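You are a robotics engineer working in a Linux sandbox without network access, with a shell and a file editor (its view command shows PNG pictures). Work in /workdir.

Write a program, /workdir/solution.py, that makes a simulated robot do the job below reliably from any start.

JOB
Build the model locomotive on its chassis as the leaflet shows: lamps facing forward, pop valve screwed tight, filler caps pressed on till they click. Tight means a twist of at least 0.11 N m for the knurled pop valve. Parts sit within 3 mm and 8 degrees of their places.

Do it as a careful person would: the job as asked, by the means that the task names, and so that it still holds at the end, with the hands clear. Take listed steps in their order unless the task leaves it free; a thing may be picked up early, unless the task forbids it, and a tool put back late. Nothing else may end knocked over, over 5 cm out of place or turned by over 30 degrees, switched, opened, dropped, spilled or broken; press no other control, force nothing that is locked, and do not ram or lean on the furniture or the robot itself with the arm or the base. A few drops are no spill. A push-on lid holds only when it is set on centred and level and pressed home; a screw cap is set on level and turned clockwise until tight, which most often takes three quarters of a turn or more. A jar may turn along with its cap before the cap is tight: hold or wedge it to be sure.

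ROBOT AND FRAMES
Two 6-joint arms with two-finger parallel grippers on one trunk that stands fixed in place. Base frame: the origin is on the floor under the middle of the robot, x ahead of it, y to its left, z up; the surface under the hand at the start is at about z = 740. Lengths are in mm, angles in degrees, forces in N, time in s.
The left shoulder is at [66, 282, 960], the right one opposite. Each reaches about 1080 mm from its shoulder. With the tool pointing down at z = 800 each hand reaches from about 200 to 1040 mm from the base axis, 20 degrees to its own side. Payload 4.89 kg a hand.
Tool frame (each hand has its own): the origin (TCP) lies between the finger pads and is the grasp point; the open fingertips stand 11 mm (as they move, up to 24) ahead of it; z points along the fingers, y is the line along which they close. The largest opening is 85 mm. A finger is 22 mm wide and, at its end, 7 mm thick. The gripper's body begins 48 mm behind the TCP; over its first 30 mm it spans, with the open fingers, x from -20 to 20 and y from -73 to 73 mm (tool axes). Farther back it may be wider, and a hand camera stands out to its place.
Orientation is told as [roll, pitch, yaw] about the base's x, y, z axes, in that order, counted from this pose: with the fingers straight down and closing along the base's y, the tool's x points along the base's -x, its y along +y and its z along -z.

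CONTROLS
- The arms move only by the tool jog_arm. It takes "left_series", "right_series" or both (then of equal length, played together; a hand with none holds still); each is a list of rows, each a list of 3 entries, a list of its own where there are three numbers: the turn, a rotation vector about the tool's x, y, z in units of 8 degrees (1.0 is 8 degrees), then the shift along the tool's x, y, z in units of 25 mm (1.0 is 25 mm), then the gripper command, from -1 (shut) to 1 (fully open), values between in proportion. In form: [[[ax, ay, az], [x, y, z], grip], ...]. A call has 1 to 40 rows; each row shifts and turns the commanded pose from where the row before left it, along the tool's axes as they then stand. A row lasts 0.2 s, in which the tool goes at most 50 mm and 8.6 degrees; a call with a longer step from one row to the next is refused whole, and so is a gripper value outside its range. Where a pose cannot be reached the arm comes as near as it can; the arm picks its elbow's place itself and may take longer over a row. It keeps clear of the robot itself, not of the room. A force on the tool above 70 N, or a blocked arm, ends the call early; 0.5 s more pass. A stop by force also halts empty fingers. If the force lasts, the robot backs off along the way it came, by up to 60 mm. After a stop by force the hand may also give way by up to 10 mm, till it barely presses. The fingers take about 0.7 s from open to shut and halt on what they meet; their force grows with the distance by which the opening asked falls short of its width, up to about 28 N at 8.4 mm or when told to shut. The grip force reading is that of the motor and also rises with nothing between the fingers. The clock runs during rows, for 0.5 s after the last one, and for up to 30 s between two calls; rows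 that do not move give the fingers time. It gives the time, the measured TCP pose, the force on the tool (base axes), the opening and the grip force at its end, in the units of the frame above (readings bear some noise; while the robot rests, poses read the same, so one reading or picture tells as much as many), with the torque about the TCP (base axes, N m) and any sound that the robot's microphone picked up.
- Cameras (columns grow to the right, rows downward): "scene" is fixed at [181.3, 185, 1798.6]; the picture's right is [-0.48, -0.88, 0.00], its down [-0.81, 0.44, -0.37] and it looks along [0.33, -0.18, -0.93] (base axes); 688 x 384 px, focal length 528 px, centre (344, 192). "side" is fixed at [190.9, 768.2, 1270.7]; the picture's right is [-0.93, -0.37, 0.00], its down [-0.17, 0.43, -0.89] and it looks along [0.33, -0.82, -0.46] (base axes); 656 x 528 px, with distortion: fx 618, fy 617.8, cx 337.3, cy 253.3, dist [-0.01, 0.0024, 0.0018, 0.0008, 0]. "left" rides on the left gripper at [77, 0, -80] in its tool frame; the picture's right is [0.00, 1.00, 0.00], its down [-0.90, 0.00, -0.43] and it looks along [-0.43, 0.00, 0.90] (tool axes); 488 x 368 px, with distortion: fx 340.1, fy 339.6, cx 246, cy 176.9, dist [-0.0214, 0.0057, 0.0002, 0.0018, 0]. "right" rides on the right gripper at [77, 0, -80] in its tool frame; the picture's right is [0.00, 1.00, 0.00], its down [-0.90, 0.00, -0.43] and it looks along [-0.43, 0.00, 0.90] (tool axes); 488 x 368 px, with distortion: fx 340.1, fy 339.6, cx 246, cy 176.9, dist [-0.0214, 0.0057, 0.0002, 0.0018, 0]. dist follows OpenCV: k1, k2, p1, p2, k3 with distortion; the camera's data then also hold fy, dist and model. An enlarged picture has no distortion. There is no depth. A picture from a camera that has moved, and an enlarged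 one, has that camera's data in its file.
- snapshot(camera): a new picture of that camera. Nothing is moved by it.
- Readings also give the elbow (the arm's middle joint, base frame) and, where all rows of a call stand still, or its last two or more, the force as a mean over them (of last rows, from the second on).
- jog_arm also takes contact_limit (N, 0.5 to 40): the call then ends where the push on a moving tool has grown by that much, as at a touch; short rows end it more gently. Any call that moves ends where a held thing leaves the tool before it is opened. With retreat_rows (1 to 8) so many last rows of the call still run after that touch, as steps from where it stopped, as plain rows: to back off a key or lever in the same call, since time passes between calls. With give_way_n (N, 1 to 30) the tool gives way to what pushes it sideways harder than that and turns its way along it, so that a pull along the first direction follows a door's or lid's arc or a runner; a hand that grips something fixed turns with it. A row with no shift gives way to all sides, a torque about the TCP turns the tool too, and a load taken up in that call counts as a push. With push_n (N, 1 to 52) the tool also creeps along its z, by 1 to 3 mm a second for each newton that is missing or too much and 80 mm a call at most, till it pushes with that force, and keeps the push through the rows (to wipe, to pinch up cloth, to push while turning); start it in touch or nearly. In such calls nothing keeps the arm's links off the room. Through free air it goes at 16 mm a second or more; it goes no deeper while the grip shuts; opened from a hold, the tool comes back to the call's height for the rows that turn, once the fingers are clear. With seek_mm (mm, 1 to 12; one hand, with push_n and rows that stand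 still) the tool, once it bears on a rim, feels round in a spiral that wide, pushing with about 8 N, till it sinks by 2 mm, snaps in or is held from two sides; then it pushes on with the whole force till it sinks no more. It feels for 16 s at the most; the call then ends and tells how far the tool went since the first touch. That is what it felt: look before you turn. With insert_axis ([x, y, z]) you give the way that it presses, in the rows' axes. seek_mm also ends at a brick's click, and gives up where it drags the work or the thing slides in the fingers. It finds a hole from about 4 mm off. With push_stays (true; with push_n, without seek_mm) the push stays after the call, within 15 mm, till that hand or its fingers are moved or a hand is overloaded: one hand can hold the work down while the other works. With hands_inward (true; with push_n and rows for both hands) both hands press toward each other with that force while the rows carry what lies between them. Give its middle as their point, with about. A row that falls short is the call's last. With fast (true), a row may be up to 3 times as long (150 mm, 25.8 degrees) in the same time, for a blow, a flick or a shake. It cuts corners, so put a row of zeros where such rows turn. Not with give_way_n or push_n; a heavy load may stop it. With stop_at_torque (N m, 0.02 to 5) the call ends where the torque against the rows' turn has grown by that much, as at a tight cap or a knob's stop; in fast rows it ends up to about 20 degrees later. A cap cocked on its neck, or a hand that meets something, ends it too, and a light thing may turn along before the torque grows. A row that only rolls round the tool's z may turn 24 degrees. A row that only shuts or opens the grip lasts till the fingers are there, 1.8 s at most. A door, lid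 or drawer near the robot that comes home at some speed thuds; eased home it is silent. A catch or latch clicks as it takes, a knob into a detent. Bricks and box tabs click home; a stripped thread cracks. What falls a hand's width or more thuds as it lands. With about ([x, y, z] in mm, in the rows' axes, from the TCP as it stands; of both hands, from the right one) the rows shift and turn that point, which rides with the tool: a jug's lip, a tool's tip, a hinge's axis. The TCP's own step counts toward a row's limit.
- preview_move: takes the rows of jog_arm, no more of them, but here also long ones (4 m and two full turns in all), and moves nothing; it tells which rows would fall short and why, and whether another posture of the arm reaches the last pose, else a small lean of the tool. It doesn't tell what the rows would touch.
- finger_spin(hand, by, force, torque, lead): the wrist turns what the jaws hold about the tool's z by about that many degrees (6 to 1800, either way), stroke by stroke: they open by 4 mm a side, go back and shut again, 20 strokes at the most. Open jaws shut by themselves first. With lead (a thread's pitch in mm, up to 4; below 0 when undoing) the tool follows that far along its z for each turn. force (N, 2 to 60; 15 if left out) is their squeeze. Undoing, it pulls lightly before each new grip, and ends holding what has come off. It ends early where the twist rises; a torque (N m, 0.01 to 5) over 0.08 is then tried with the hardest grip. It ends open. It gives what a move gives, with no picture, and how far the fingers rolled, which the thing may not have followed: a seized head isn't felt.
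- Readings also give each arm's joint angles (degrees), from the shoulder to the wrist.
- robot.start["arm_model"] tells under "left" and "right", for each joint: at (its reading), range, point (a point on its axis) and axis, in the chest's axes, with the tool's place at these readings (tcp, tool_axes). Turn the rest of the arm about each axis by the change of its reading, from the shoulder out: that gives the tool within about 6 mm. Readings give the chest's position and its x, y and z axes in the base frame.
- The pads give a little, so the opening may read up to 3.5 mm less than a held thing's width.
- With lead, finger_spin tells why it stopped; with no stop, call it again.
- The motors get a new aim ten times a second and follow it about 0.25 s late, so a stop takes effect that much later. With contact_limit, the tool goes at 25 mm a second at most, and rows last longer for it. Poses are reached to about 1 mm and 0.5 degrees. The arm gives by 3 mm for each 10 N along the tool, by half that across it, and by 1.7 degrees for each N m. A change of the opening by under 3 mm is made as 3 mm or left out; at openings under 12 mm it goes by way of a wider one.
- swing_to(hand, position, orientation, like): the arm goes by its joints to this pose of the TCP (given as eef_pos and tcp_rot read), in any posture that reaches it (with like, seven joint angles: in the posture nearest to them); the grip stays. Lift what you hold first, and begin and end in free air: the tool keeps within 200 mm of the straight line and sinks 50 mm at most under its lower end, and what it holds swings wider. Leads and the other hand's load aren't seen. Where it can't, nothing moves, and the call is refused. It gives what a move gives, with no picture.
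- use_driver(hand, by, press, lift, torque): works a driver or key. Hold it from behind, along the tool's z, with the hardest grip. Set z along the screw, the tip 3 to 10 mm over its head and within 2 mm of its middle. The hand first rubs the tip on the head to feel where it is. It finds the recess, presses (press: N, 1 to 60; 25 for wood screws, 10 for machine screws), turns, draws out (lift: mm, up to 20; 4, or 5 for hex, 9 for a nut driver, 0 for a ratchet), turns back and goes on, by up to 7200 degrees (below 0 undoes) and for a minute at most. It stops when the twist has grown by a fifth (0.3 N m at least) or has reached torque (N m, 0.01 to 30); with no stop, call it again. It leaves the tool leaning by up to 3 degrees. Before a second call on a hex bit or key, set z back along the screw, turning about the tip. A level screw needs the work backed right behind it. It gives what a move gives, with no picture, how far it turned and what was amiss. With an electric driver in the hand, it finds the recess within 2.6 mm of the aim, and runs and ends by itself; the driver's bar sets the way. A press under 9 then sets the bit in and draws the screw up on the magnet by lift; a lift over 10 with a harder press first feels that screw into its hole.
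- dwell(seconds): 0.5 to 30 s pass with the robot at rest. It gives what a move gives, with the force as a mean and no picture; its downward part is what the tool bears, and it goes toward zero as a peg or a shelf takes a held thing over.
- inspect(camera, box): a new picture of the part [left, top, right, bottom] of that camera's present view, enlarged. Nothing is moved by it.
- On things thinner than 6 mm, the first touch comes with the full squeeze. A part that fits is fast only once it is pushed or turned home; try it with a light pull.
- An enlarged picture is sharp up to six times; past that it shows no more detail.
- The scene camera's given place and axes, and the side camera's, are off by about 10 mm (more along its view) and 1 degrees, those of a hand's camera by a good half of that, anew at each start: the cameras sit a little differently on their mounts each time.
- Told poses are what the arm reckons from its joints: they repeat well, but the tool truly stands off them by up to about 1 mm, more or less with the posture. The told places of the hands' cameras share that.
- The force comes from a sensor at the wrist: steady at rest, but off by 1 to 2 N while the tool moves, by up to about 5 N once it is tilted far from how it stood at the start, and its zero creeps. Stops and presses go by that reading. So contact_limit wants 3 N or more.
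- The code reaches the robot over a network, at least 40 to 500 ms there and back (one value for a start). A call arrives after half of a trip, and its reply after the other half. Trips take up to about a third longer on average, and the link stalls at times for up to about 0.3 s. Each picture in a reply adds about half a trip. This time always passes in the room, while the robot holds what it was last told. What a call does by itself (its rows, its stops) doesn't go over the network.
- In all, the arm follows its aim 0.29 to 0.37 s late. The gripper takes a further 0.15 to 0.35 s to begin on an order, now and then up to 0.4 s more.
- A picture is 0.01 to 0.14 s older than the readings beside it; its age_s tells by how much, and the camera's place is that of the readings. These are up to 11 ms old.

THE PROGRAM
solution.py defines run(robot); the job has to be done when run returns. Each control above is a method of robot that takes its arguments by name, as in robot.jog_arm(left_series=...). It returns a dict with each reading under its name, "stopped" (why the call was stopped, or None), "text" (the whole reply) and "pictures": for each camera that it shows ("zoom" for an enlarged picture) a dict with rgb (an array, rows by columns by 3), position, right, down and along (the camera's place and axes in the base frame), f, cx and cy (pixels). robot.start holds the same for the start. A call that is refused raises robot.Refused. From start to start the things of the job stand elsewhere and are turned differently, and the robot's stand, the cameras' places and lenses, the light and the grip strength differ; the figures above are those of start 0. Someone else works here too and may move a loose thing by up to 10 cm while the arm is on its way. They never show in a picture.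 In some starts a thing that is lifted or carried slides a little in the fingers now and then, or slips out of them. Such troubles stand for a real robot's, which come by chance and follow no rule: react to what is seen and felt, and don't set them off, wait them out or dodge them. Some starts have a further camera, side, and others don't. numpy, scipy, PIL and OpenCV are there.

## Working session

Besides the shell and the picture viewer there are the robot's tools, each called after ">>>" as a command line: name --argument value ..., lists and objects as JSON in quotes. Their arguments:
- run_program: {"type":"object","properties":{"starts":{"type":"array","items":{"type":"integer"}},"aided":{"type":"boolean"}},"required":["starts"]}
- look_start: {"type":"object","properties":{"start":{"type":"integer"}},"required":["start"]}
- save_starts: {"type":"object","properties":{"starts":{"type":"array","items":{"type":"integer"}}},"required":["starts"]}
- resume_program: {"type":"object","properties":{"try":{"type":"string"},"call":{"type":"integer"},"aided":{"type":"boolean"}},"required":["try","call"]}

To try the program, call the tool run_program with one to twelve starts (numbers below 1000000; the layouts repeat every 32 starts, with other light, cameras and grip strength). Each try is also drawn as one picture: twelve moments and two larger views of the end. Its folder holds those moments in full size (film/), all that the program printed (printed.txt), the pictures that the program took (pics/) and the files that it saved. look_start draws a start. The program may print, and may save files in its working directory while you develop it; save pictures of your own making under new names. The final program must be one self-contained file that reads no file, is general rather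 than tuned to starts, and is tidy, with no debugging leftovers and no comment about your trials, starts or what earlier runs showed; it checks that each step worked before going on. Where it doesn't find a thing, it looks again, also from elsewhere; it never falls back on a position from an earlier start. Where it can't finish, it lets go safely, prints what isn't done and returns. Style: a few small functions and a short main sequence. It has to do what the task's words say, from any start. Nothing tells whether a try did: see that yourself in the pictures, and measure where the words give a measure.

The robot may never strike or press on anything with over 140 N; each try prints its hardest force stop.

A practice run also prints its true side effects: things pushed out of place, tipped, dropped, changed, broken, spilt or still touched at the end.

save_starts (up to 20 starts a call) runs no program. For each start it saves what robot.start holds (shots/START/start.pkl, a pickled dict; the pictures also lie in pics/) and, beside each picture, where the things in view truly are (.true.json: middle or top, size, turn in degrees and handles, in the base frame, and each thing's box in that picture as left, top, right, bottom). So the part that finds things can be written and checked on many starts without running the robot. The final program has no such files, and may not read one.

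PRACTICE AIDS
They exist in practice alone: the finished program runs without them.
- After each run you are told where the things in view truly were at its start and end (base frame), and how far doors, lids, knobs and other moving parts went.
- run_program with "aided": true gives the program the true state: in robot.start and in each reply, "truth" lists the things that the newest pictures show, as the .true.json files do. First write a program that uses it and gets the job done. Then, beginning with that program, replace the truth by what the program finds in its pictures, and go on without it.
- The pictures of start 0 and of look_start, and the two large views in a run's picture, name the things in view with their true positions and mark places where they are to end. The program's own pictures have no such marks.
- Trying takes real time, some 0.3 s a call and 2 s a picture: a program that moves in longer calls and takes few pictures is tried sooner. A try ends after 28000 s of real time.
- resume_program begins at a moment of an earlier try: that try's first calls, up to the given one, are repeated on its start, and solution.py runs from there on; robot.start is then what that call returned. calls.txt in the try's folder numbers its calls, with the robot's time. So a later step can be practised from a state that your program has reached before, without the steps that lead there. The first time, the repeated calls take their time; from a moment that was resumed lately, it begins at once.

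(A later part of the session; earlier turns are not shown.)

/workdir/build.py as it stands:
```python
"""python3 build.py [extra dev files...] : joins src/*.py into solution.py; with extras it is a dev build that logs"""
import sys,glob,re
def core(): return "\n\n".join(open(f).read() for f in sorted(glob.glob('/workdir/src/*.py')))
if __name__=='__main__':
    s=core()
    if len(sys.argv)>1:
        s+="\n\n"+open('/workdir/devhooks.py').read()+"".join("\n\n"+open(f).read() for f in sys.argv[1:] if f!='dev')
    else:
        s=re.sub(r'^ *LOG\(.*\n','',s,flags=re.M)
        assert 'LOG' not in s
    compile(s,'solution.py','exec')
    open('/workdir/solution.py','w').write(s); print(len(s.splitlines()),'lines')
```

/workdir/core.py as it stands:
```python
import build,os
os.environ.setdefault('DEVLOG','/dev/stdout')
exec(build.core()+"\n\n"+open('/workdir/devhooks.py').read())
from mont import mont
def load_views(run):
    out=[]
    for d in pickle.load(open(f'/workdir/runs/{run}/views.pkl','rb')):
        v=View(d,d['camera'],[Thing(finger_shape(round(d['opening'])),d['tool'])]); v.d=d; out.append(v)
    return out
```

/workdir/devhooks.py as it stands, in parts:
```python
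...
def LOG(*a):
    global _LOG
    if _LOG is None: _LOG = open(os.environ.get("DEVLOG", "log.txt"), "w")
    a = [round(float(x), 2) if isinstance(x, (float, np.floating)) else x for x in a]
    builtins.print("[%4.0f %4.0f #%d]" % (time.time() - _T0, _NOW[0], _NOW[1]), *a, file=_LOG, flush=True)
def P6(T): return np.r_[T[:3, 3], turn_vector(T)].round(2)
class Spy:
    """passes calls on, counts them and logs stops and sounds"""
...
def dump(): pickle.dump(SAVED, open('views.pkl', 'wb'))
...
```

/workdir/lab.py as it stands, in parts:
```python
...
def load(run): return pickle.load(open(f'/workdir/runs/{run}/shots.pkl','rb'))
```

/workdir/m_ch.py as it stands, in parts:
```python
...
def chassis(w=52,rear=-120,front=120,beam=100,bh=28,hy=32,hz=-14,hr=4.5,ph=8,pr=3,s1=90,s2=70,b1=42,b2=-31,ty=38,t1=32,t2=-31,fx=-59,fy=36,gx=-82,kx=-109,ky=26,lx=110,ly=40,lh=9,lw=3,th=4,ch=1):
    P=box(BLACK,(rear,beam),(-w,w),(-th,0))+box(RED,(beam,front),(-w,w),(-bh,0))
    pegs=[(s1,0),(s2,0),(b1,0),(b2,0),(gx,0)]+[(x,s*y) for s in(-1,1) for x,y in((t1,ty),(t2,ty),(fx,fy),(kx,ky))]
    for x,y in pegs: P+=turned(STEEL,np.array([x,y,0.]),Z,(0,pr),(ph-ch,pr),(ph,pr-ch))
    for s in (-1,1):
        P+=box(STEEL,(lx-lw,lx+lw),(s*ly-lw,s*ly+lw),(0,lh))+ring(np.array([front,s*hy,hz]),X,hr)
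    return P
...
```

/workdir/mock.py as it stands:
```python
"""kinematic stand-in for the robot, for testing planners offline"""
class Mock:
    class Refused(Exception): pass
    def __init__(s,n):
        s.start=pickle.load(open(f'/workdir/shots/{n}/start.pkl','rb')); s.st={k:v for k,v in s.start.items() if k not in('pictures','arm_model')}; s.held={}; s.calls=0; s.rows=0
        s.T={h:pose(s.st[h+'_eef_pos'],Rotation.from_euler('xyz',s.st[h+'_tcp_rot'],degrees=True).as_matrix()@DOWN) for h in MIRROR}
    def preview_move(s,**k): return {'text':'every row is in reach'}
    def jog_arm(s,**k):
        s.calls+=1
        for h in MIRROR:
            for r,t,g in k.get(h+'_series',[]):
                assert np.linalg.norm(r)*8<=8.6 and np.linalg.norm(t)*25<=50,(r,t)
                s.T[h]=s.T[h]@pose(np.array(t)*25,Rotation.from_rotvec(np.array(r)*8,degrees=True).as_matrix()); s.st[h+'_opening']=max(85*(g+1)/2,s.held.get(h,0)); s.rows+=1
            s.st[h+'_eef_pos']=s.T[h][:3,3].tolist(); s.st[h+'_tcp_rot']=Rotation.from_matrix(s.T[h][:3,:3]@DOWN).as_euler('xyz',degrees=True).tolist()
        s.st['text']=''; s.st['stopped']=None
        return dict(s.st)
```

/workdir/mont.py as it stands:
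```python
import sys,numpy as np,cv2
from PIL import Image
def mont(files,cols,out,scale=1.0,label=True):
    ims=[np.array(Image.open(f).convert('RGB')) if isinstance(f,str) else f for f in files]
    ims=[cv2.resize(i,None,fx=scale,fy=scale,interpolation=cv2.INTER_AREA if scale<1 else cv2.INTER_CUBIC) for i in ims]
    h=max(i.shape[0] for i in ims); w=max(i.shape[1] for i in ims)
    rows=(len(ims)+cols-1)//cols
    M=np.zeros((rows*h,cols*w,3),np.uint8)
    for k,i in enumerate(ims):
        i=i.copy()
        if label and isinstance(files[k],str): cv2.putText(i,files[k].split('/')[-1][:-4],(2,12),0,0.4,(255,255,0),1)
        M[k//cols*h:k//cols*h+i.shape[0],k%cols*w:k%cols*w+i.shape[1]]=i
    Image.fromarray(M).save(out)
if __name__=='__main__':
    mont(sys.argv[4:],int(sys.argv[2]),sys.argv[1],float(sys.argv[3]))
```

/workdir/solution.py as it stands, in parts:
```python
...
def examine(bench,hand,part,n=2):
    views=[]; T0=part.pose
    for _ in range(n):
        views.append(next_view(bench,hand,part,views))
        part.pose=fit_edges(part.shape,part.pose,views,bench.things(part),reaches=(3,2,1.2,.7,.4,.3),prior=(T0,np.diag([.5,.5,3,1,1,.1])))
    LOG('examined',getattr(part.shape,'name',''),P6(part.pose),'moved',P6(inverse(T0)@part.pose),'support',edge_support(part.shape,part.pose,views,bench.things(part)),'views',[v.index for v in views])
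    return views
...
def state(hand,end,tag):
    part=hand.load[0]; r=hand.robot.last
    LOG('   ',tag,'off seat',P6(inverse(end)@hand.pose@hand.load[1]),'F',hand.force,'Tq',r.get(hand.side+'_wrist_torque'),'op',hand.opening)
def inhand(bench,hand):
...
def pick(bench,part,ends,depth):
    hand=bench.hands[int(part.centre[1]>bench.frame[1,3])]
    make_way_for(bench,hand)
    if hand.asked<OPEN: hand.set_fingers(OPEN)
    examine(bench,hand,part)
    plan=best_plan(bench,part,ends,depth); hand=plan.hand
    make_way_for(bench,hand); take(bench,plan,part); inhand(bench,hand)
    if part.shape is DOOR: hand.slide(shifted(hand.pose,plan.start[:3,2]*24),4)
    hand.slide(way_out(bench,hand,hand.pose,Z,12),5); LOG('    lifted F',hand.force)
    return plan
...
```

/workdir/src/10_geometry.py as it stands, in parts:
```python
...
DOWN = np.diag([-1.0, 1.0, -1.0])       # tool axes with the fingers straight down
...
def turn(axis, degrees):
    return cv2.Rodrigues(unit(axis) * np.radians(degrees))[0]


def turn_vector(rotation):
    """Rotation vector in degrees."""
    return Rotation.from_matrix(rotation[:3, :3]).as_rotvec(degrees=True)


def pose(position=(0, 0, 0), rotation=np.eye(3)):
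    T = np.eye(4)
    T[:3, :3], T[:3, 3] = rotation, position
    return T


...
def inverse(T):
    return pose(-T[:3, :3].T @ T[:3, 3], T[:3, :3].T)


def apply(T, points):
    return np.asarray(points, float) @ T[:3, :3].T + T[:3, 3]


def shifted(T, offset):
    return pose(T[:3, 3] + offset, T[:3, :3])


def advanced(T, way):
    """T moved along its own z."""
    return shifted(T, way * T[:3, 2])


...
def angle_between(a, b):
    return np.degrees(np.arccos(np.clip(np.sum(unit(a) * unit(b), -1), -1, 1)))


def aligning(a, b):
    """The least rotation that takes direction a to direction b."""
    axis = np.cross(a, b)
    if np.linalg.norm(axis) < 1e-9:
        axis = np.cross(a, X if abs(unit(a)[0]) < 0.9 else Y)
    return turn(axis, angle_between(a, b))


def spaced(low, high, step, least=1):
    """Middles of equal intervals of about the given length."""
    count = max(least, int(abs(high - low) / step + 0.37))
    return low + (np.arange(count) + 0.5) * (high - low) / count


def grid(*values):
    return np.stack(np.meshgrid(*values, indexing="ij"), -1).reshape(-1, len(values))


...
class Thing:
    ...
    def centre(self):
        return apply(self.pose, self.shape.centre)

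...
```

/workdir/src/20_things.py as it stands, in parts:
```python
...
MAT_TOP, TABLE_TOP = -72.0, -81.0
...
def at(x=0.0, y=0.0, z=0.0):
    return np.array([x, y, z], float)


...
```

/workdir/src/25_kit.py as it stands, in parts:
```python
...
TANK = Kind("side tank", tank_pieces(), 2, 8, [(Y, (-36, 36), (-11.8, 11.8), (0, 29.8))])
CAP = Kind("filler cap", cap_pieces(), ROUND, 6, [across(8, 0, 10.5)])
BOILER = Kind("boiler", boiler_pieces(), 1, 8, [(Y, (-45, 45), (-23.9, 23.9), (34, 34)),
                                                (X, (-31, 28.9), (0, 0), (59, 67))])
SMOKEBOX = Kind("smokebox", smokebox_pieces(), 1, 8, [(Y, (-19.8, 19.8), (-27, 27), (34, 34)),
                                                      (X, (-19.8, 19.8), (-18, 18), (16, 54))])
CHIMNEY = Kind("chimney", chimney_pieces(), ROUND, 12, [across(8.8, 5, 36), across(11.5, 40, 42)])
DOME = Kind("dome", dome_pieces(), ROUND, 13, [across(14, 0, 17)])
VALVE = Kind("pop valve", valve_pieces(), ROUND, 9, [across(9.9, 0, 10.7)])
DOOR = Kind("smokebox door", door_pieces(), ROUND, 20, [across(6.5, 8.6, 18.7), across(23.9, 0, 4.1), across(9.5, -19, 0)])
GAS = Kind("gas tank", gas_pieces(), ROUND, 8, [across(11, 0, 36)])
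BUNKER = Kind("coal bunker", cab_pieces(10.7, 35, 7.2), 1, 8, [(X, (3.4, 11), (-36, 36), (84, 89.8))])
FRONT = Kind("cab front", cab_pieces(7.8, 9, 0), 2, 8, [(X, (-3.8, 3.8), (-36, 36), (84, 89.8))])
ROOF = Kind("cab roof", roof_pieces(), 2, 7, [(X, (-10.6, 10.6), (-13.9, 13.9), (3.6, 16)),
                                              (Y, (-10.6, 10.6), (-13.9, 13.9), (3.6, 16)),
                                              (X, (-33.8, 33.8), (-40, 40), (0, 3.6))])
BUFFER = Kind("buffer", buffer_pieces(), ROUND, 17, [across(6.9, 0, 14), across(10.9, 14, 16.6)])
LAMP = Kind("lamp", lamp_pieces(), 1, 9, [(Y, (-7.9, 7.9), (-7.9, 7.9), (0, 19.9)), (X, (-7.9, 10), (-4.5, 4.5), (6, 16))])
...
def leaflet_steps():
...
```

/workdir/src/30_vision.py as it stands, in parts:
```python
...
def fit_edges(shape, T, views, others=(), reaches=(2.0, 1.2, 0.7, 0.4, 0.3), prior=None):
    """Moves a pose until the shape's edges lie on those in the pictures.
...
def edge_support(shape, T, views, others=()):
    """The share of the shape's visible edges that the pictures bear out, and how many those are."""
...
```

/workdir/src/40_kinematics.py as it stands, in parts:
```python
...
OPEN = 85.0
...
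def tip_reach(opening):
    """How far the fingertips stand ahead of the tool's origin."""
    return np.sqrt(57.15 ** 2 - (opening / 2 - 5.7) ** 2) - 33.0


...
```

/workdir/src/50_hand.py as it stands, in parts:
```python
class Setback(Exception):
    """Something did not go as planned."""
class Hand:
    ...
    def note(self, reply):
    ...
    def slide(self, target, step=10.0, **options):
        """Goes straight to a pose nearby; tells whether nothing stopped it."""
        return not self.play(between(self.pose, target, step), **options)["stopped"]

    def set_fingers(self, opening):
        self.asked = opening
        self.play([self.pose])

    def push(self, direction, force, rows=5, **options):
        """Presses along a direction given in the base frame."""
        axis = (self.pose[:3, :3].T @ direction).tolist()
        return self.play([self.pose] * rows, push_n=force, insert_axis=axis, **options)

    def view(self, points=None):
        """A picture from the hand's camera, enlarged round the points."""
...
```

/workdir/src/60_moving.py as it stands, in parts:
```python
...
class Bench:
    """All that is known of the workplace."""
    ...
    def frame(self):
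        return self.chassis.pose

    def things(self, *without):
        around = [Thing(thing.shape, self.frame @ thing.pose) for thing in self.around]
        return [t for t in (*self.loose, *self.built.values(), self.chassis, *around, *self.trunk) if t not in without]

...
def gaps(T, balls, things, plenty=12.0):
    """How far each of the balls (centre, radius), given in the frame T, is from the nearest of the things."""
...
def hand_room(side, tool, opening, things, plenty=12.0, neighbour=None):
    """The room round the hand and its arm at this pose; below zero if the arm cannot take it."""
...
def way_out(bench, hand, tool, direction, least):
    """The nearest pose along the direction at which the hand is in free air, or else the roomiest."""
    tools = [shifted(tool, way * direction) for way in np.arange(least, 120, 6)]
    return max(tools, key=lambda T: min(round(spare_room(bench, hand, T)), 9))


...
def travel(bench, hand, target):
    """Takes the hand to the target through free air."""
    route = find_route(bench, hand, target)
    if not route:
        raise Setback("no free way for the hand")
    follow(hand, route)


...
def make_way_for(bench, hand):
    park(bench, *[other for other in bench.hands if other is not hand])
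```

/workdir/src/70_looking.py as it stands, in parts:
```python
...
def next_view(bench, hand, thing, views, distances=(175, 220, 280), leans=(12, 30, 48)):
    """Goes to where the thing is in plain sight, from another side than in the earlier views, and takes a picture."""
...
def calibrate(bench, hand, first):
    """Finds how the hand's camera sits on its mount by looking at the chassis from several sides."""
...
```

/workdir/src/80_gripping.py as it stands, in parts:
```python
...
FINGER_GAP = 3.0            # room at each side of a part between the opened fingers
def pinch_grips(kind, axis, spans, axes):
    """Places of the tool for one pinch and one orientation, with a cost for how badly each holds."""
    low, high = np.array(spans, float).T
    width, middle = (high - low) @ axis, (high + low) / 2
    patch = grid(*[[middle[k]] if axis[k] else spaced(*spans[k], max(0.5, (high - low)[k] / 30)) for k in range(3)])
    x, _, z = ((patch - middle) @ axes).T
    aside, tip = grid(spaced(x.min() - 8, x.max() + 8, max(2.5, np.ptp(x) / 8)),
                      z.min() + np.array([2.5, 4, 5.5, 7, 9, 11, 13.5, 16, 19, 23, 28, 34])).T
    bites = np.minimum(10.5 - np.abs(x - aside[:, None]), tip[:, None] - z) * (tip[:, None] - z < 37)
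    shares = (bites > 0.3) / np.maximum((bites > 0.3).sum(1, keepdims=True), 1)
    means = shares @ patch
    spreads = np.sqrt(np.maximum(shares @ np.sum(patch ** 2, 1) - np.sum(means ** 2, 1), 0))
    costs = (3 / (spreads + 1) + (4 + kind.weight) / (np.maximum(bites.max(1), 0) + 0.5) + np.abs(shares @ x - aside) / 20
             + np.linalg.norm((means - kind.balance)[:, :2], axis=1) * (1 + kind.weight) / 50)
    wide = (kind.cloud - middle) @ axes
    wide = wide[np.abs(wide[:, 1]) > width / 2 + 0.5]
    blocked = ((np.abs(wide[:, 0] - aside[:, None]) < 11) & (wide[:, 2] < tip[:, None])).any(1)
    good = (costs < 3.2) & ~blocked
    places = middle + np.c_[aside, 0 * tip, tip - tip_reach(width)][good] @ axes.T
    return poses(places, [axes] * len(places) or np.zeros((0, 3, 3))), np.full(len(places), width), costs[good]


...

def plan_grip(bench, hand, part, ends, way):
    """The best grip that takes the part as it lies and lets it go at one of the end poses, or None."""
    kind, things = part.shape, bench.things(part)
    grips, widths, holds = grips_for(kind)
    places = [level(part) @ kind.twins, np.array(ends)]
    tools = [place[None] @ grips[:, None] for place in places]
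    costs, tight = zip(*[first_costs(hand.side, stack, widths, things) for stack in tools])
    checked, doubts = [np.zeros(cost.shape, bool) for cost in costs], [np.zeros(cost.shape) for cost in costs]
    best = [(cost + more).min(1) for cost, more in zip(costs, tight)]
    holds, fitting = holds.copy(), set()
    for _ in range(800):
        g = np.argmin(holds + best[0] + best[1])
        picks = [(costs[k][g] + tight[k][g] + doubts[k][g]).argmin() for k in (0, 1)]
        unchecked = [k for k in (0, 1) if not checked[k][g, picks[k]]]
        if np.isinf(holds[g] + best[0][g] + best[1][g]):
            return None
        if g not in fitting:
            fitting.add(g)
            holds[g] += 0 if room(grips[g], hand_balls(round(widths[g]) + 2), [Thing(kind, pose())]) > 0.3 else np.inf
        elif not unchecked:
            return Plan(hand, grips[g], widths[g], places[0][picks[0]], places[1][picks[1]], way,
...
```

```bash
cd /workdir; cat >> src/80_gripping.py <<'E'


def best_plan(bench, part, ends, way):
    plans = [plan_grip(bench, hand, part, ends, way) for hand in bench.hands]
    return min(filter(None, plans), key=lambda plan: plan.cost, default=None)


def free_spot(bench, part):
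    """A place on the mat with room all round, handy to the part and to the robot."""
    spots = apply(bench.frame, grid(range(-320, 321, 20), range(-150, 61, 15), [MAT_TOP]))
    standing = [thing for thing in bench.things(part) if apply(thing.pose, thing.shape.hull)[:, 2].max() > spots[0, 2] + 1]
    clear = np.min([gaps(pose(height * Z), np.c_[spots, np.zeros(len(spots))], standing, 200.0) for height in (5, 50)], 0)
    far = np.linalg.norm(spots - part.centre, axis=1) / 2 + np.abs(np.linalg.norm(spots[:, :2], axis=1) - 500)
    return spots[np.argmin(far / 300 - np.minimum(clear - part.shape.radius, 70) / 20)]


def plan_setting_down(bench, part, goal):
    """A move to a free spot that leaves the part as nearly turned like its goal as it can."""
    kind, spot = part.shape, free_spot(bench, part)

    def tilt(T):
        return angle_between(kind.twins[:, :3, :3] @ T[2, :3], goal[2, :3]).min()

    for rest in sorted(kind.rests, key=tilt):
        ends = np.array([pose(spot, turn(Z, yaw)) @ rest for yaw in range(0, 360, 15)])
        plan = tilt(rest) < tilt(part.pose) + 45 and best_plan(bench, part, ends, Z)
        if plan:
            return plan
    return None
E
cat > src/85_handling.py <<'E'
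# ---------------------------------------------------------------- handling

def take(bench, plan, part):
    """Grips the part and lifts it a little."""
    hand = plan.hand
    tool = plan.start @ plan.grip
    make_way_for(bench, hand)
    hand.set_fingers(min(plan.width + 2 * FINGER_GAP, OPEN))
    above = way_out(bench, hand, tool, -tool[:3, 2], 24)
    travel(bench, hand, advanced(above, -8))
    hand.slide(above, 4.0)
    if not hand.slide(tool, 5.0, contact_limit=6):
        if np.linalg.norm((hand.pose - tool)[:3, 3]) > 2:
            raise Setback("the fingers met something")
        hand.slide(advanced(hand.pose, -2))
    hand.set_fingers(0)
    LOG("gripped", part.shape.name, "opening", hand.opening, "of", plan.width, "miss", P6(inverse(tool) @ hand.pose), "F", hand.force)
    if not -4 < hand.opening - plan.width < 2:
        raise Setback("the fingers did not close on the part")
    hand.load = part, centred_between_fingers(inverse(hand.pose) @ plan.start, plan.grip)


def centred_between_fingers(held, grip):
    """The fingers square a part to themselves as they close."""
    closing = held[:3, :3] @ grip[:3, 1]
    squared = pose(O, aligning(closing, Y)) @ held
    return shifted(squared, -apply(squared, grip[:3, 3])[1] * Y)
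E
cat > exp1.py <<'E'
def centred(k,c,R): return pose(np.array(c,float)-R@k.centre,R)
def RV(*a): return pose(a[:3],Rotation.from_rotvec(a[3:],degrees=True).as_matrix())
def seed(bench):
    bench.chassis.pose=pose([480,-30,821],turn(Z,-90))
    L=[(TANK,[313,276,767],-67),(TANK,[327,127,767],-90),(BOILER,[561,256,785],35),(SMOKEBOX,[302,24,786],-78),(CHIMNEY,[300,-309,772],0),(DOME,[550,-440,755],0),(GAS,[312,-153,771],0),
       (FRONT,[433,192,797],-90),(BUNKER,[433,277,797],-90),(LAMP,[454,-211,761],40),(LAMP,[388,-193,761],0)]
    bench.loose=[Thing(k,centred(k,c,turn(Z,y))) for k,c,y in L]
    bench.loose+=[Thing(BUFFER,RV(274.74,-234.64,752.94,-112.27,-7.23,97.01)),Thing(BUFFER,RV(372.77,-113.69,757.65,-2.74,77.93,29.4)),Thing(DOOR,RV(428.47,-258.42,778.07,66.97,75.19,-73.27)),Thing(ROOF,RV(382.97,-361.88,756.23,1.42,-7.89,-15.75))]
    bench.loose+=[Thing(VALVE,RV(386.45,-4.02,759.75,98.45,-74.2,121.11)),Thing(CAP,pose([395,131,749])),Thing(CAP,pose([443.2,146,749]))]
def examine(bench,hand,part,n=2):
    views=[]; T0=part.pose
    for _ in range(n):
        views.append(next_view(bench,hand,part,views))
        part.pose=fit_edges(part.shape,part.pose,views,bench.things(part),reaches=(3,2,1.2,.7,.4,.3),prior=(T0,np.diag([.5,.5,3,1,1,.1])))
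    LOG('examined',getattr(part.shape,'name',''),P6(part.pose),'moved',P6(inverse(T0)@part.pose),'support',np.round(edge_support(part.shape,part.pose,views,bench.things(part)),2),'views',[v.index for v in views])
    return views
def goal_of(bench,step):
    T=bench.frame@step.place
    if step.host:
        off=(bench.built[step.host].pose@inverse(step.host.place)@step.place-T)[:3,3]; T=shifted(T,off*[1,1,0])
    return T
def show(p): LOG('  plan',p.hand.side,'cost',p.cost,'w',p.width,'grip',p.grip[:3,3],'z',p.grip[:3,2],'leans',angle_between((p.start@p.grip)[:3,2],-Z).round(),angle_between((p.end@p.grip)[:3,2],-Z).round())
def state(hand,end,tag):
    part=hand.load[0]; r=hand.robot.last
    LOG('   ',tag,'off seat',P6(inverse(end)@hand.pose@hand.load[1]),'F',hand.force,'Tq',r.get(hand.side+'_wrist_torque'),'op',hand.opening)
def inhand(bench,hand):
    part,held=hand.load; v=hand.view(apply(part.pose,part.shape.hull)); T0=hand.pose@held
    T=fit_edges(part.shape,T0,[v],reaches=(1.5,1,.6,.4,.3)); LOG('    in hand',P6(inverse(hand.pose)@T@inverse(held)),np.round(edge_support(part.shape,T,[v]),2),'view',v.index)
    return v
def look(bench,part):
    hand=bench.hands[int(part.centre[1]>bench.frame[1,3])]
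    make_way_for(bench,hand)
    if hand.asked<OPEN: hand.set_fingers(OPEN)
    examine(bench,hand,part)
def lift(bench,plan,part):
    show(plan); hand=plan.hand
    take(bench,plan,part); inhand(bench,hand)
    if part.shape is DOOR: hand.slide(shifted(hand.pose,plan.start[:3,2]*24),4)
    hand.slide(way_out(bench,hand,hand.pose,Z,12),5); LOG('    lifted F',hand.force)
def release(bench,plan):
    hand=plan.hand; hand.load=None; hand.set_fingers(min(plan.width+2*FINGER_GAP,OPEN))
    hand.slide(way_out(bench,hand,hand.pose,plan.way,20),6); hand.slide(advanced(hand.pose,-20),10); hand.set_fingers(OPEN)
def lower(bench,plan,depth):
    hand=plan.hand; end=plan.end
    tool=lambda h: shifted(end,h*plan.way)@inverse(hand.load[1])
    above=way_out(bench,hand,tool(0),plan.way,depth+8); travel(bench,hand,shifted(above,6*plan.way)); hand.slide(above,3); hand.slide(tool(depth+3),5,contact_limit=5); state(hand,end,'over'); inhand(bench,hand)
    hand.slide(tool(-3),2,contact_limit=4); state(hand,end,'touch')
def press(bench,hand,part,force):
    top=apply(part.pose,at(z=part.shape.hull[:,2].max()))
    tools=[pose(top+(tip_reach(0)+10)*Z,turn(Z,y)@DOWN) for y in range(-180,180,30)]
    tool=max(tools,key=lambda T:min(hand_room(hand.side,T,0,bench.things()),8)-np.linalg.norm(turn_vector(T@inverse(hand.pose)))/100)
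    hand.set_fingers(0); travel(bench,hand,advanced(tool,-8)); hand.slide(advanced(tool,5),3); hand.slide(advanced(tool,14),2,contact_limit=4); LOG('  press touch',(inverse(tool)@hand.pose)[:3,3]-[0,0,10],hand.force)
    hand.push(-Z,force,rows=10); LOG('  pressed',(inverse(tool)@hand.pose)[:3,3]-[0,0,10],hand.force)
    hand.slide(advanced(tool,-25)); hand.set_fingers(OPEN)
def mount(bench,step,part):
    goal=goal_of(bench,step); k=step.kind
    for _ in range(3):
        look(bench,part); t=time.time(); plan=best_plan(bench,part,goal@k.twins,goal[:3,2]); LOG('  planned in',time.time()-t)
        if plan: break
        plan=plan_setting_down(bench,part,goal); lift(bench,plan,part); lower(bench,plan,4); part.pose=plan.end; release(bench,plan)
    hand=plan.hand; end=plan.end
    lift(bench,plan,part); lower(bench,plan,k.depth)
    if k is not VALVE and (inverse(end)@hand.pose@hand.load[1])[2,3]>3:
        hand.push(-end[:3,2],12,seek_mm=4); state(hand,end,'seek')
    else: hand.push(-end[:3,2],5 if k is VALVE else 12,rows=8); state(hand,end,'push')
    if k is VALVE:
        for i in range(5):
            r=hand.note(hand.robot.finger_spin(hand=hand.side,by=270,torque=0.14,lead=1.0)); state(hand,end,'spin')
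            if i and 'tight' in r['text']: break
    inhand(bench,hand)
    hand.load=None; part.pose=goal; bench.loose.remove(part); bench.built[step]=part; release(bench,plan)
    if k is CAP: press(bench,hand,part,32)
    examine(bench,hand,part); LOG('SEATED',k.name,P6(inverse(goal)@part.pose))
def begin(robot):
    robot=Spy(robot); bench=Bench(robot); seed(bench)
    for i,h in enumerate(bench.hands):
        make_way_for(bench,h); calibrate(bench,h,i==0)
    LOG('frame',P6(bench.frame))
    return bench
def run(robot):
    try:
        bench=begin(robot)
        for step in leaflet_steps():
            LOG('=====',step.kind.name)
            try: mount(bench,step,[p for p in bench.loose if p.shape is step.kind][0])
            except (Setback,AttributeError) as e:
                LOG('SETBACK',repr(e))
                if any(h.load for h in bench.hands): raise
                for h in bench.hands:
                    if h.asked<OPEN: h.set_fingers(min(OPEN,h.opening+8)); h.slide(advanced(h.pose,-50)); h.set_fingers(OPEN)
    except Exception: LOG(traceback.format_exc())
    dump(); pickle.dump(_NOW,open('now.pkl','wb'))
E
cat > t6.py <<'E'
from core import *
exec(open('mock.py').read()); exec(open('exp1.py').read())
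r=Mock(14); bench=Bench(r); seed(bench)
def go(plan,part,depth):
    show(plan); k=part.shape
    try:
        h=plan.hand; make_way_for(bench,h); tool=plan.start@plan.grip; h.set_fingers(plan.width+6); travel(bench,h,way_out(bench,h,tool,-tool[:3,2],24)); h.slide(tool); h.set_fingers(plan.width); h.load=part,inverse(plan.grip)
        if k is DOOR: h.slide(shifted(h.pose,plan.start[:3,2]*24),4)
        h.slide(way_out(bench,h,h.pose,Z,12)); travel(bench,h,way_out(bench,h,plan.end@plan.grip,plan.way,depth+8)); h.slide(plan.end@plan.grip)
    except Setback as e: LOG('FAIL',e)
    release(bench,plan); part.pose=plan.end
for step in leaflet_steps():
    k=step.kind; part=[p for p in bench.loose if p.shape is k][0]; goal=goal_of(bench,step); LOG('==',k.name)
    for _ in range(3):
        plan=best_plan(bench,part,goal@k.twins,goal[:3,2])
        if plan: go(plan,part,k.depth); break
        plan=plan_setting_down(bench,part,goal); LOG('set down',plan and P6(inverse(bench.frame)@plan.end))
        if not plan: break
        go(plan,part,4)
    part.pose=goal; bench.loose.remove(part); bench.built[step]=part
LOG(r.calls,r.rows)
E
export OMP_NUM_THREADS=1 OPENBLAS_NUM_THREADS=1; python3 t6.py | sed 's/  */ /g' | cut -c1-200
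```

```text
[ 0 0 #0] == side tank
[ 0 0 #0] plan right cost 2.13 w 23.6 grip [ 4.28 0. 30.13] z [ 0. 0. -1.] leans 0.0 0.0
[ 2 0 #0] == side tank
[ 3 0 #0] plan left cost 1.35 w 23.6 grip [-4.28 0. 30.13] z [ 0. 0. -1.] leans 0.0 0.0
[ 5 0 #0] == filler cap
[ 9 0 #0] plan left cost 2.3 w 16.0 grip [-1.33 0. 27.35] z [ 0. 0. -1.] leans 0.0 0.0
[ 10 0 #0] == filler cap
[ 14 0 #0] plan left cost 2.29 w 16.0 grip [-1.33 0. 27.35] z [ 0. 0. -1.] leans 0.0 0.0
[ 15 0 #0] == boiler
[ 15 0 #0] plan left cost 2.66 w 59.9 grip [-1.05 -1.33 78.5 ] z [ 0. -0. -1.] leans 0.0 0.0
[ 16 0 #0] == smokebox
[ 17 0 #0] plan right cost 1.22 w 54.0 grip [ 0. 0. 43.03] z [ 0. 0. -1.] leans 0.0 0.0
[ 19 0 #0] == chimney
[ 24 0 #0] plan right cost 2.6 w 17.6 grip [14.61 0. 32.9 ] z [-0.5 0. -0.87] leans 30.0 30.0
[ 25 0 #0] == dome
[ 27 0 #0] plan right cost 1.39 w 28.0 grip [ 1.33 0. 29.26] z [ 0. 0. -1.] leans 0.0 0.0
[ 29 0 #0] == pop valve
[ 31 0 #0] set down [ -66.57 -146.4 -62.15 11.77 -89.44 11.77]
[ 31 0 #0] plan right cost 2.72 w 19.8 grip [18.84 0. -4.1 ] z [-0.87 0. 0.5 ] leans 29.0 30.0
[ 34 0 #0] plan right cost 5.34 w 19.8 grip [18.96 0. 20.6 ] z [-0.87 0. -0.5 ] leans 30.0 60.0
[ 34 0 #0] == smokebox door
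[ 35 0 #0] plan right cost 2.32 w 13.0 grip [-18.64 0. 22.61] z [1. 0. 0.] leans 1.0 0.0
[ 36 0 #0] == gas tank
[ 37 0 #0] plan right cost 1.17 w 22.0 grip [ 2.08 0. 30.6 ] z [-0.26 0. -0.97] leans 15.0 15.0
[ 38 0 #0] == coal bunker
[ 38 0 #0] plan left cost 1.68 w 7.6 grip [ 7.2 4.28 102.65] z [ 0. -0. -1.] leans 0.0 0.0
[ 39 0 #0] == cab front
[ 39 0 #0] plan left cost 1.26 w 7.6 grip [ 0. -4.28 102.65] z [ 0. -0. -1.] leans 0.0 0.0
[ 39 0 #0] == cab roof
[ 40 0 #0] plan right cost 1.44 w 27.8 grip [ 5.42 0. 30.05] z [-0.26 0. -0.97] leans 8.0 15.0
[ 41 0 #0] == buffer
[ 41 0 #0] plan right cost 3.6 w 21.8 grip [19.91 0. 15.3 ] z [-1. 0. -0.] leans 15.0 30.0
[ 42 0 #0] == buffer
[ 43 0 #0] plan right cost 3.07 w 21.8 grip [-18.41 0. 15.3 ] z [1. 0. 0.] leans 13.0 30.0
[ 44 0 #0] == lamp
[ 57 0 #0] set down [318.99 14.73 -72. 0. 0. 15. ]
[ 57 0 #0] plan right cost 3.36 w 17.9 grip [ 1.05 1.23 34.31] z [ 0. -0. -1.] leans 0.0 0.0
[ 59 0 #0] plan right cost 1.46 w 17.9 grip [ 1.05 7.71 30.41] z [ 0. -0.26 -0.97] leans 15.0 15.0
[ 60 0 #0] == lamp
[ 68 0 #0] set down [320.27 13.99 -72. 0. 0. 105. ]
[ 68 0 #0] plan right cost 1.84 w 15.8 grip [ 9.12 0. 30.18] z [ 0. 0. -1.] leans 0.0 0.0
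[ 75 0 #0] plan right cost 1.52 w 17.9 grip [ 1.05 -7.71 30.41] z [ 0. 0.26 -0.97] leans 15.0 15.0
[ 76 0 #0] 245 1778
```

```bash
cd /workdir; python3 - <<'E'
s=open('src/80_gripping.py').read()
s=s.replace('''    aside, tip = grid(spaced(x.min() - 8, x.max() + 8, max(2.5, np.ptp(x) / 8)),
''','''    aside, tip = grid((x.max() + 7) * np.linspace(-1, 1, 9),
''')
s=s.replace('''    holds, fitting = holds.copy(), set()
''','''    holds, fitting = holds.copy(), set()
    if coaxial:
        holds[np.linalg.norm(grips[:, :2, 2:], axis=(1, 2)) > 0.01] = np.inf
''')
s=s.replace("def plan_grip(bench, hand, part, ends, way):","def plan_grip(bench, hand, part, ends, way, coaxial):")
s=s.replace('''def best_plan(bench, part, ends, way):
    plans = [plan_grip(bench, hand, part, ends, way) for hand in bench.hands]''','''def best_plan(bench, part, ends, way, coaxial=False):
    plans = [plan_grip(bench, hand, part, ends, way, coaxial) for hand in bench.hands]''')
open('src/80_gripping.py','w').write(s)
for f in ('exp1.py','t6.py'):
    s=open(f).read(); s=s.replace("goal@k.twins,goal[:3,2])","goal@k.twins,goal[:3,2],k is VALVE)"); open(f,'w').write(s)
E
export OMP_NUM_THREADS=1 OPENBLAS_NUM_THREADS=1; python3 t6.py | sed 's/  */ /g' | cut -c1-200 | grep -A4 -E "valve|lamp|cap|FAIL"; python3 build.py exp1.py
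```

```text
[ 4 0 #0] == filler cap
[ 6 0 #0] plan left cost 2.24 w 16.0 grip [-0. 0. 27.35] z [ 0. 0. -1.] leans 0.0 0.0
[ 8 0 #0] == filler cap
[ 12 0 #0] plan left cost 2.23 w 16.0 grip [-0. 0. 27.35] z [ 0. 0. -1.] leans 0.0 0.0
[ 14 0 #0] == boiler
[ 14 0 #0] plan left cost 2.6 w 59.9 grip [-1.05 0. 78.5 ] z [ 0. -0. -1.] leans 0.0 0.0
[ 16 0 #0] == smokebox
--
[ 23 0 #0] == pop valve
[ 25 0 #0] set down [ -66.57 -146.4 -62.15 11.77 -89.44 11.77]
[ 25 0 #0] plan right cost 3.04 w 19.8 grip [19.65 0. -2.7 ] z [-0.87 0. 0.5 ] leans 29.0 30.0
[ 27 0 #0] set down [ -80. -150. -72. 0. 0. -15.]
[ 27 0 #0] plan left cost 6.84 w 19.8 grip [17.97 0. 22.31] z [-0.87 0. -0.5 ] leans 30.0 60.0
--
[ 44 0 #0] == lamp
[ 55 0 #0] set down [ 320.27 16.01 -72. -0. -0. -105. ]
[ 55 0 #0] plan right cost 3.3 w 17.9 grip [ 1.05 0. 34.31] z [ 0. -0. -1.] leans 0.0 0.0
[ 62 0 #0] plan right cost 1.54 w 17.9 grip [ 1.05 5.37 31.04] z [ 0. -0.26 -0.97] leans 15.0 15.0
[ 63 0 #0] == lamp
[ 74 0 #0] set down [320.27 13.99 -72. 0. 0. 105. ]
[ 74 0 #0] plan right cost 2.04 w 15.8 grip [10.98 0. 30.18] z [ 0. 0. -1.] leans 0.0 0.0
[ 82 0 #0] plan right cost 1.56 w 17.9 grip [ 1.05 -5.37 31.04] z [ 0. 0.26 -0.97] leans 15.0 15.0
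[ 83 0 #0] 258 1856
1254 lines
```

```bash
cd /workdir; sed -i 's/\[across(9.9, 0, 10.7)\])/[across(9.9, 0, 10.7), across(7.1, 26.3, 27.8)])/' src/25_kit.py; sed -i 's/holds\[np.linalg.norm(grips\[:, :2, 2:\], axis=(1, 2)) > 0.01\] = np.inf/holds[(np.linalg.norm(grips[:, :2, 2:], axis=(1, 2)) > 0.01) | (widths < widths.max())] = np.inf/' src/80_gripping.py
export OMP_NUM_THREADS=1 OPENBLAS_NUM_THREADS=1; python3 t6.py | sed 's/  */ /g' | cut -c1-200 | grep -A6 -E "valve|FAIL"; python3 build.py exp1.py
```

```text
[ 25 0 #0] == pop valve
[ 27 0 #0] set down [ -66.57 -146.4 -62.15 11.77 -89.44 11.77]
[ 27 0 #0] plan right cost 3.04 w 19.8 grip [19.65 0. -2.7 ] z [-0.87 0. 0.5 ] leans 29.0 30.0
[ 30 0 #0] set down [ -80. -150. -72. 0. 0. 180.]
[ 30 0 #0] plan right cost 5.27 w 14.2 grip [-17.33 0. 36.58] z [ 0.71 0. -0.71] leans 45.0 45.0
[ 32 0 #0] plan left cost 1.83 w 19.8 grip [-0. 0. 27.44] z [ 0. 0. -1.] leans 0.0 0.0
[ 34 0 #0] == smokebox door
1254 lines
```

>>> run_program --starts '[14]'

```text
start 14: the program ran to its end; ended at 1564 s after 760 calls; force stops 0; side effects: none; picture: runs/013_start14/film.png
truly, at the start (base frame, mm): side tank middle [313.0, 276.0, 767.0], turned -67.0 degrees; side tank middle [327.0, 127.0, 767.0], turned -90.0 degrees; green boiler middle [561.0, 256.0, 785.0], turned 35.0 degrees; black smokebox middle [302.0, 24.0, 786.0], turned -78.0 degrees; smokebox door middle [430.0, -258.0, 777.0], turned -90.0 degrees; copper capped chimney middle [300.0, -309.0, 772.0], turned -79.0 degrees; brass dome middle [550.0, -440.0, 755.0], turned 20.0 degrees; red gas tank middle [312.0, -153.0, 771.0], turned -17.0 degrees; cab front middle [433.0, 192.0, 797.0], turned -90.0 degrees; coal bunker middle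 [433.0, 277.0, 797.0], turned -90.0 degrees; cab roof middle [383.0, -362.0, 763.0], turned -16.0 degrees; front buffer middle [276.0, -235.0, 752.0], turned 160.0 degrees; white head lamp middle [454.0, -211.0, 761.0], turned 40.0 degrees; front buffer middle [374.0, -114.0, 757.0], turned 19.0 degrees; white head lamp middle [388.0, -193.0, 761.0], turned 9.0 degrees; tank filler cap middle [395.0, 131.0, 755.0], turned 46.0 degrees
truly, at the end (base frame, mm): side tank middle [520.0, -29.0, 839.0], turned -90.0 degrees; side tank middle [442.0, -29.0, 839.0], turned 90.0 degrees; green boiler middle [480.0, -34.0, 857.0], turned -90.0 degrees; black smokebox middle [480.0, -110.0, 858.0], turned -90.0 degrees; smokebox door middle [480.0, -131.0, 854.0], turned -90.0 degrees; copper capped chimney middle [480.0, -110.0, 906.0], turned -69.0 degrees; brass dome middle [481.0, -56.0, 895.0], turned -155.0 degrees; red gas tank middle [480.0, 54.0, 843.0], turned -32.0 degrees; cab front middle [480.0, 31.0, 869.0], turned -90.0 degrees; coal bunker middle [480.0, 82.0, 869.0], turned -89.0 degrees; cab roof middle [382.0, -362.0, 763.0], turned -15.0 degrees; front buffer middle [512.0, -151.0, 807.0], turned -91.0 degrees; white head lamp middle [521.0, -141.0, 833.0], turned -90.0 degrees; front buffer middle [448.0, -151.0, 807.0], turned -92.0 degrees; white head lamp middle [439.0, -141.0, 833.0], turned -90.0 degrees; tank filler cap middle [520.0, -29.0, 858.0], turned 171.0 degrees
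```

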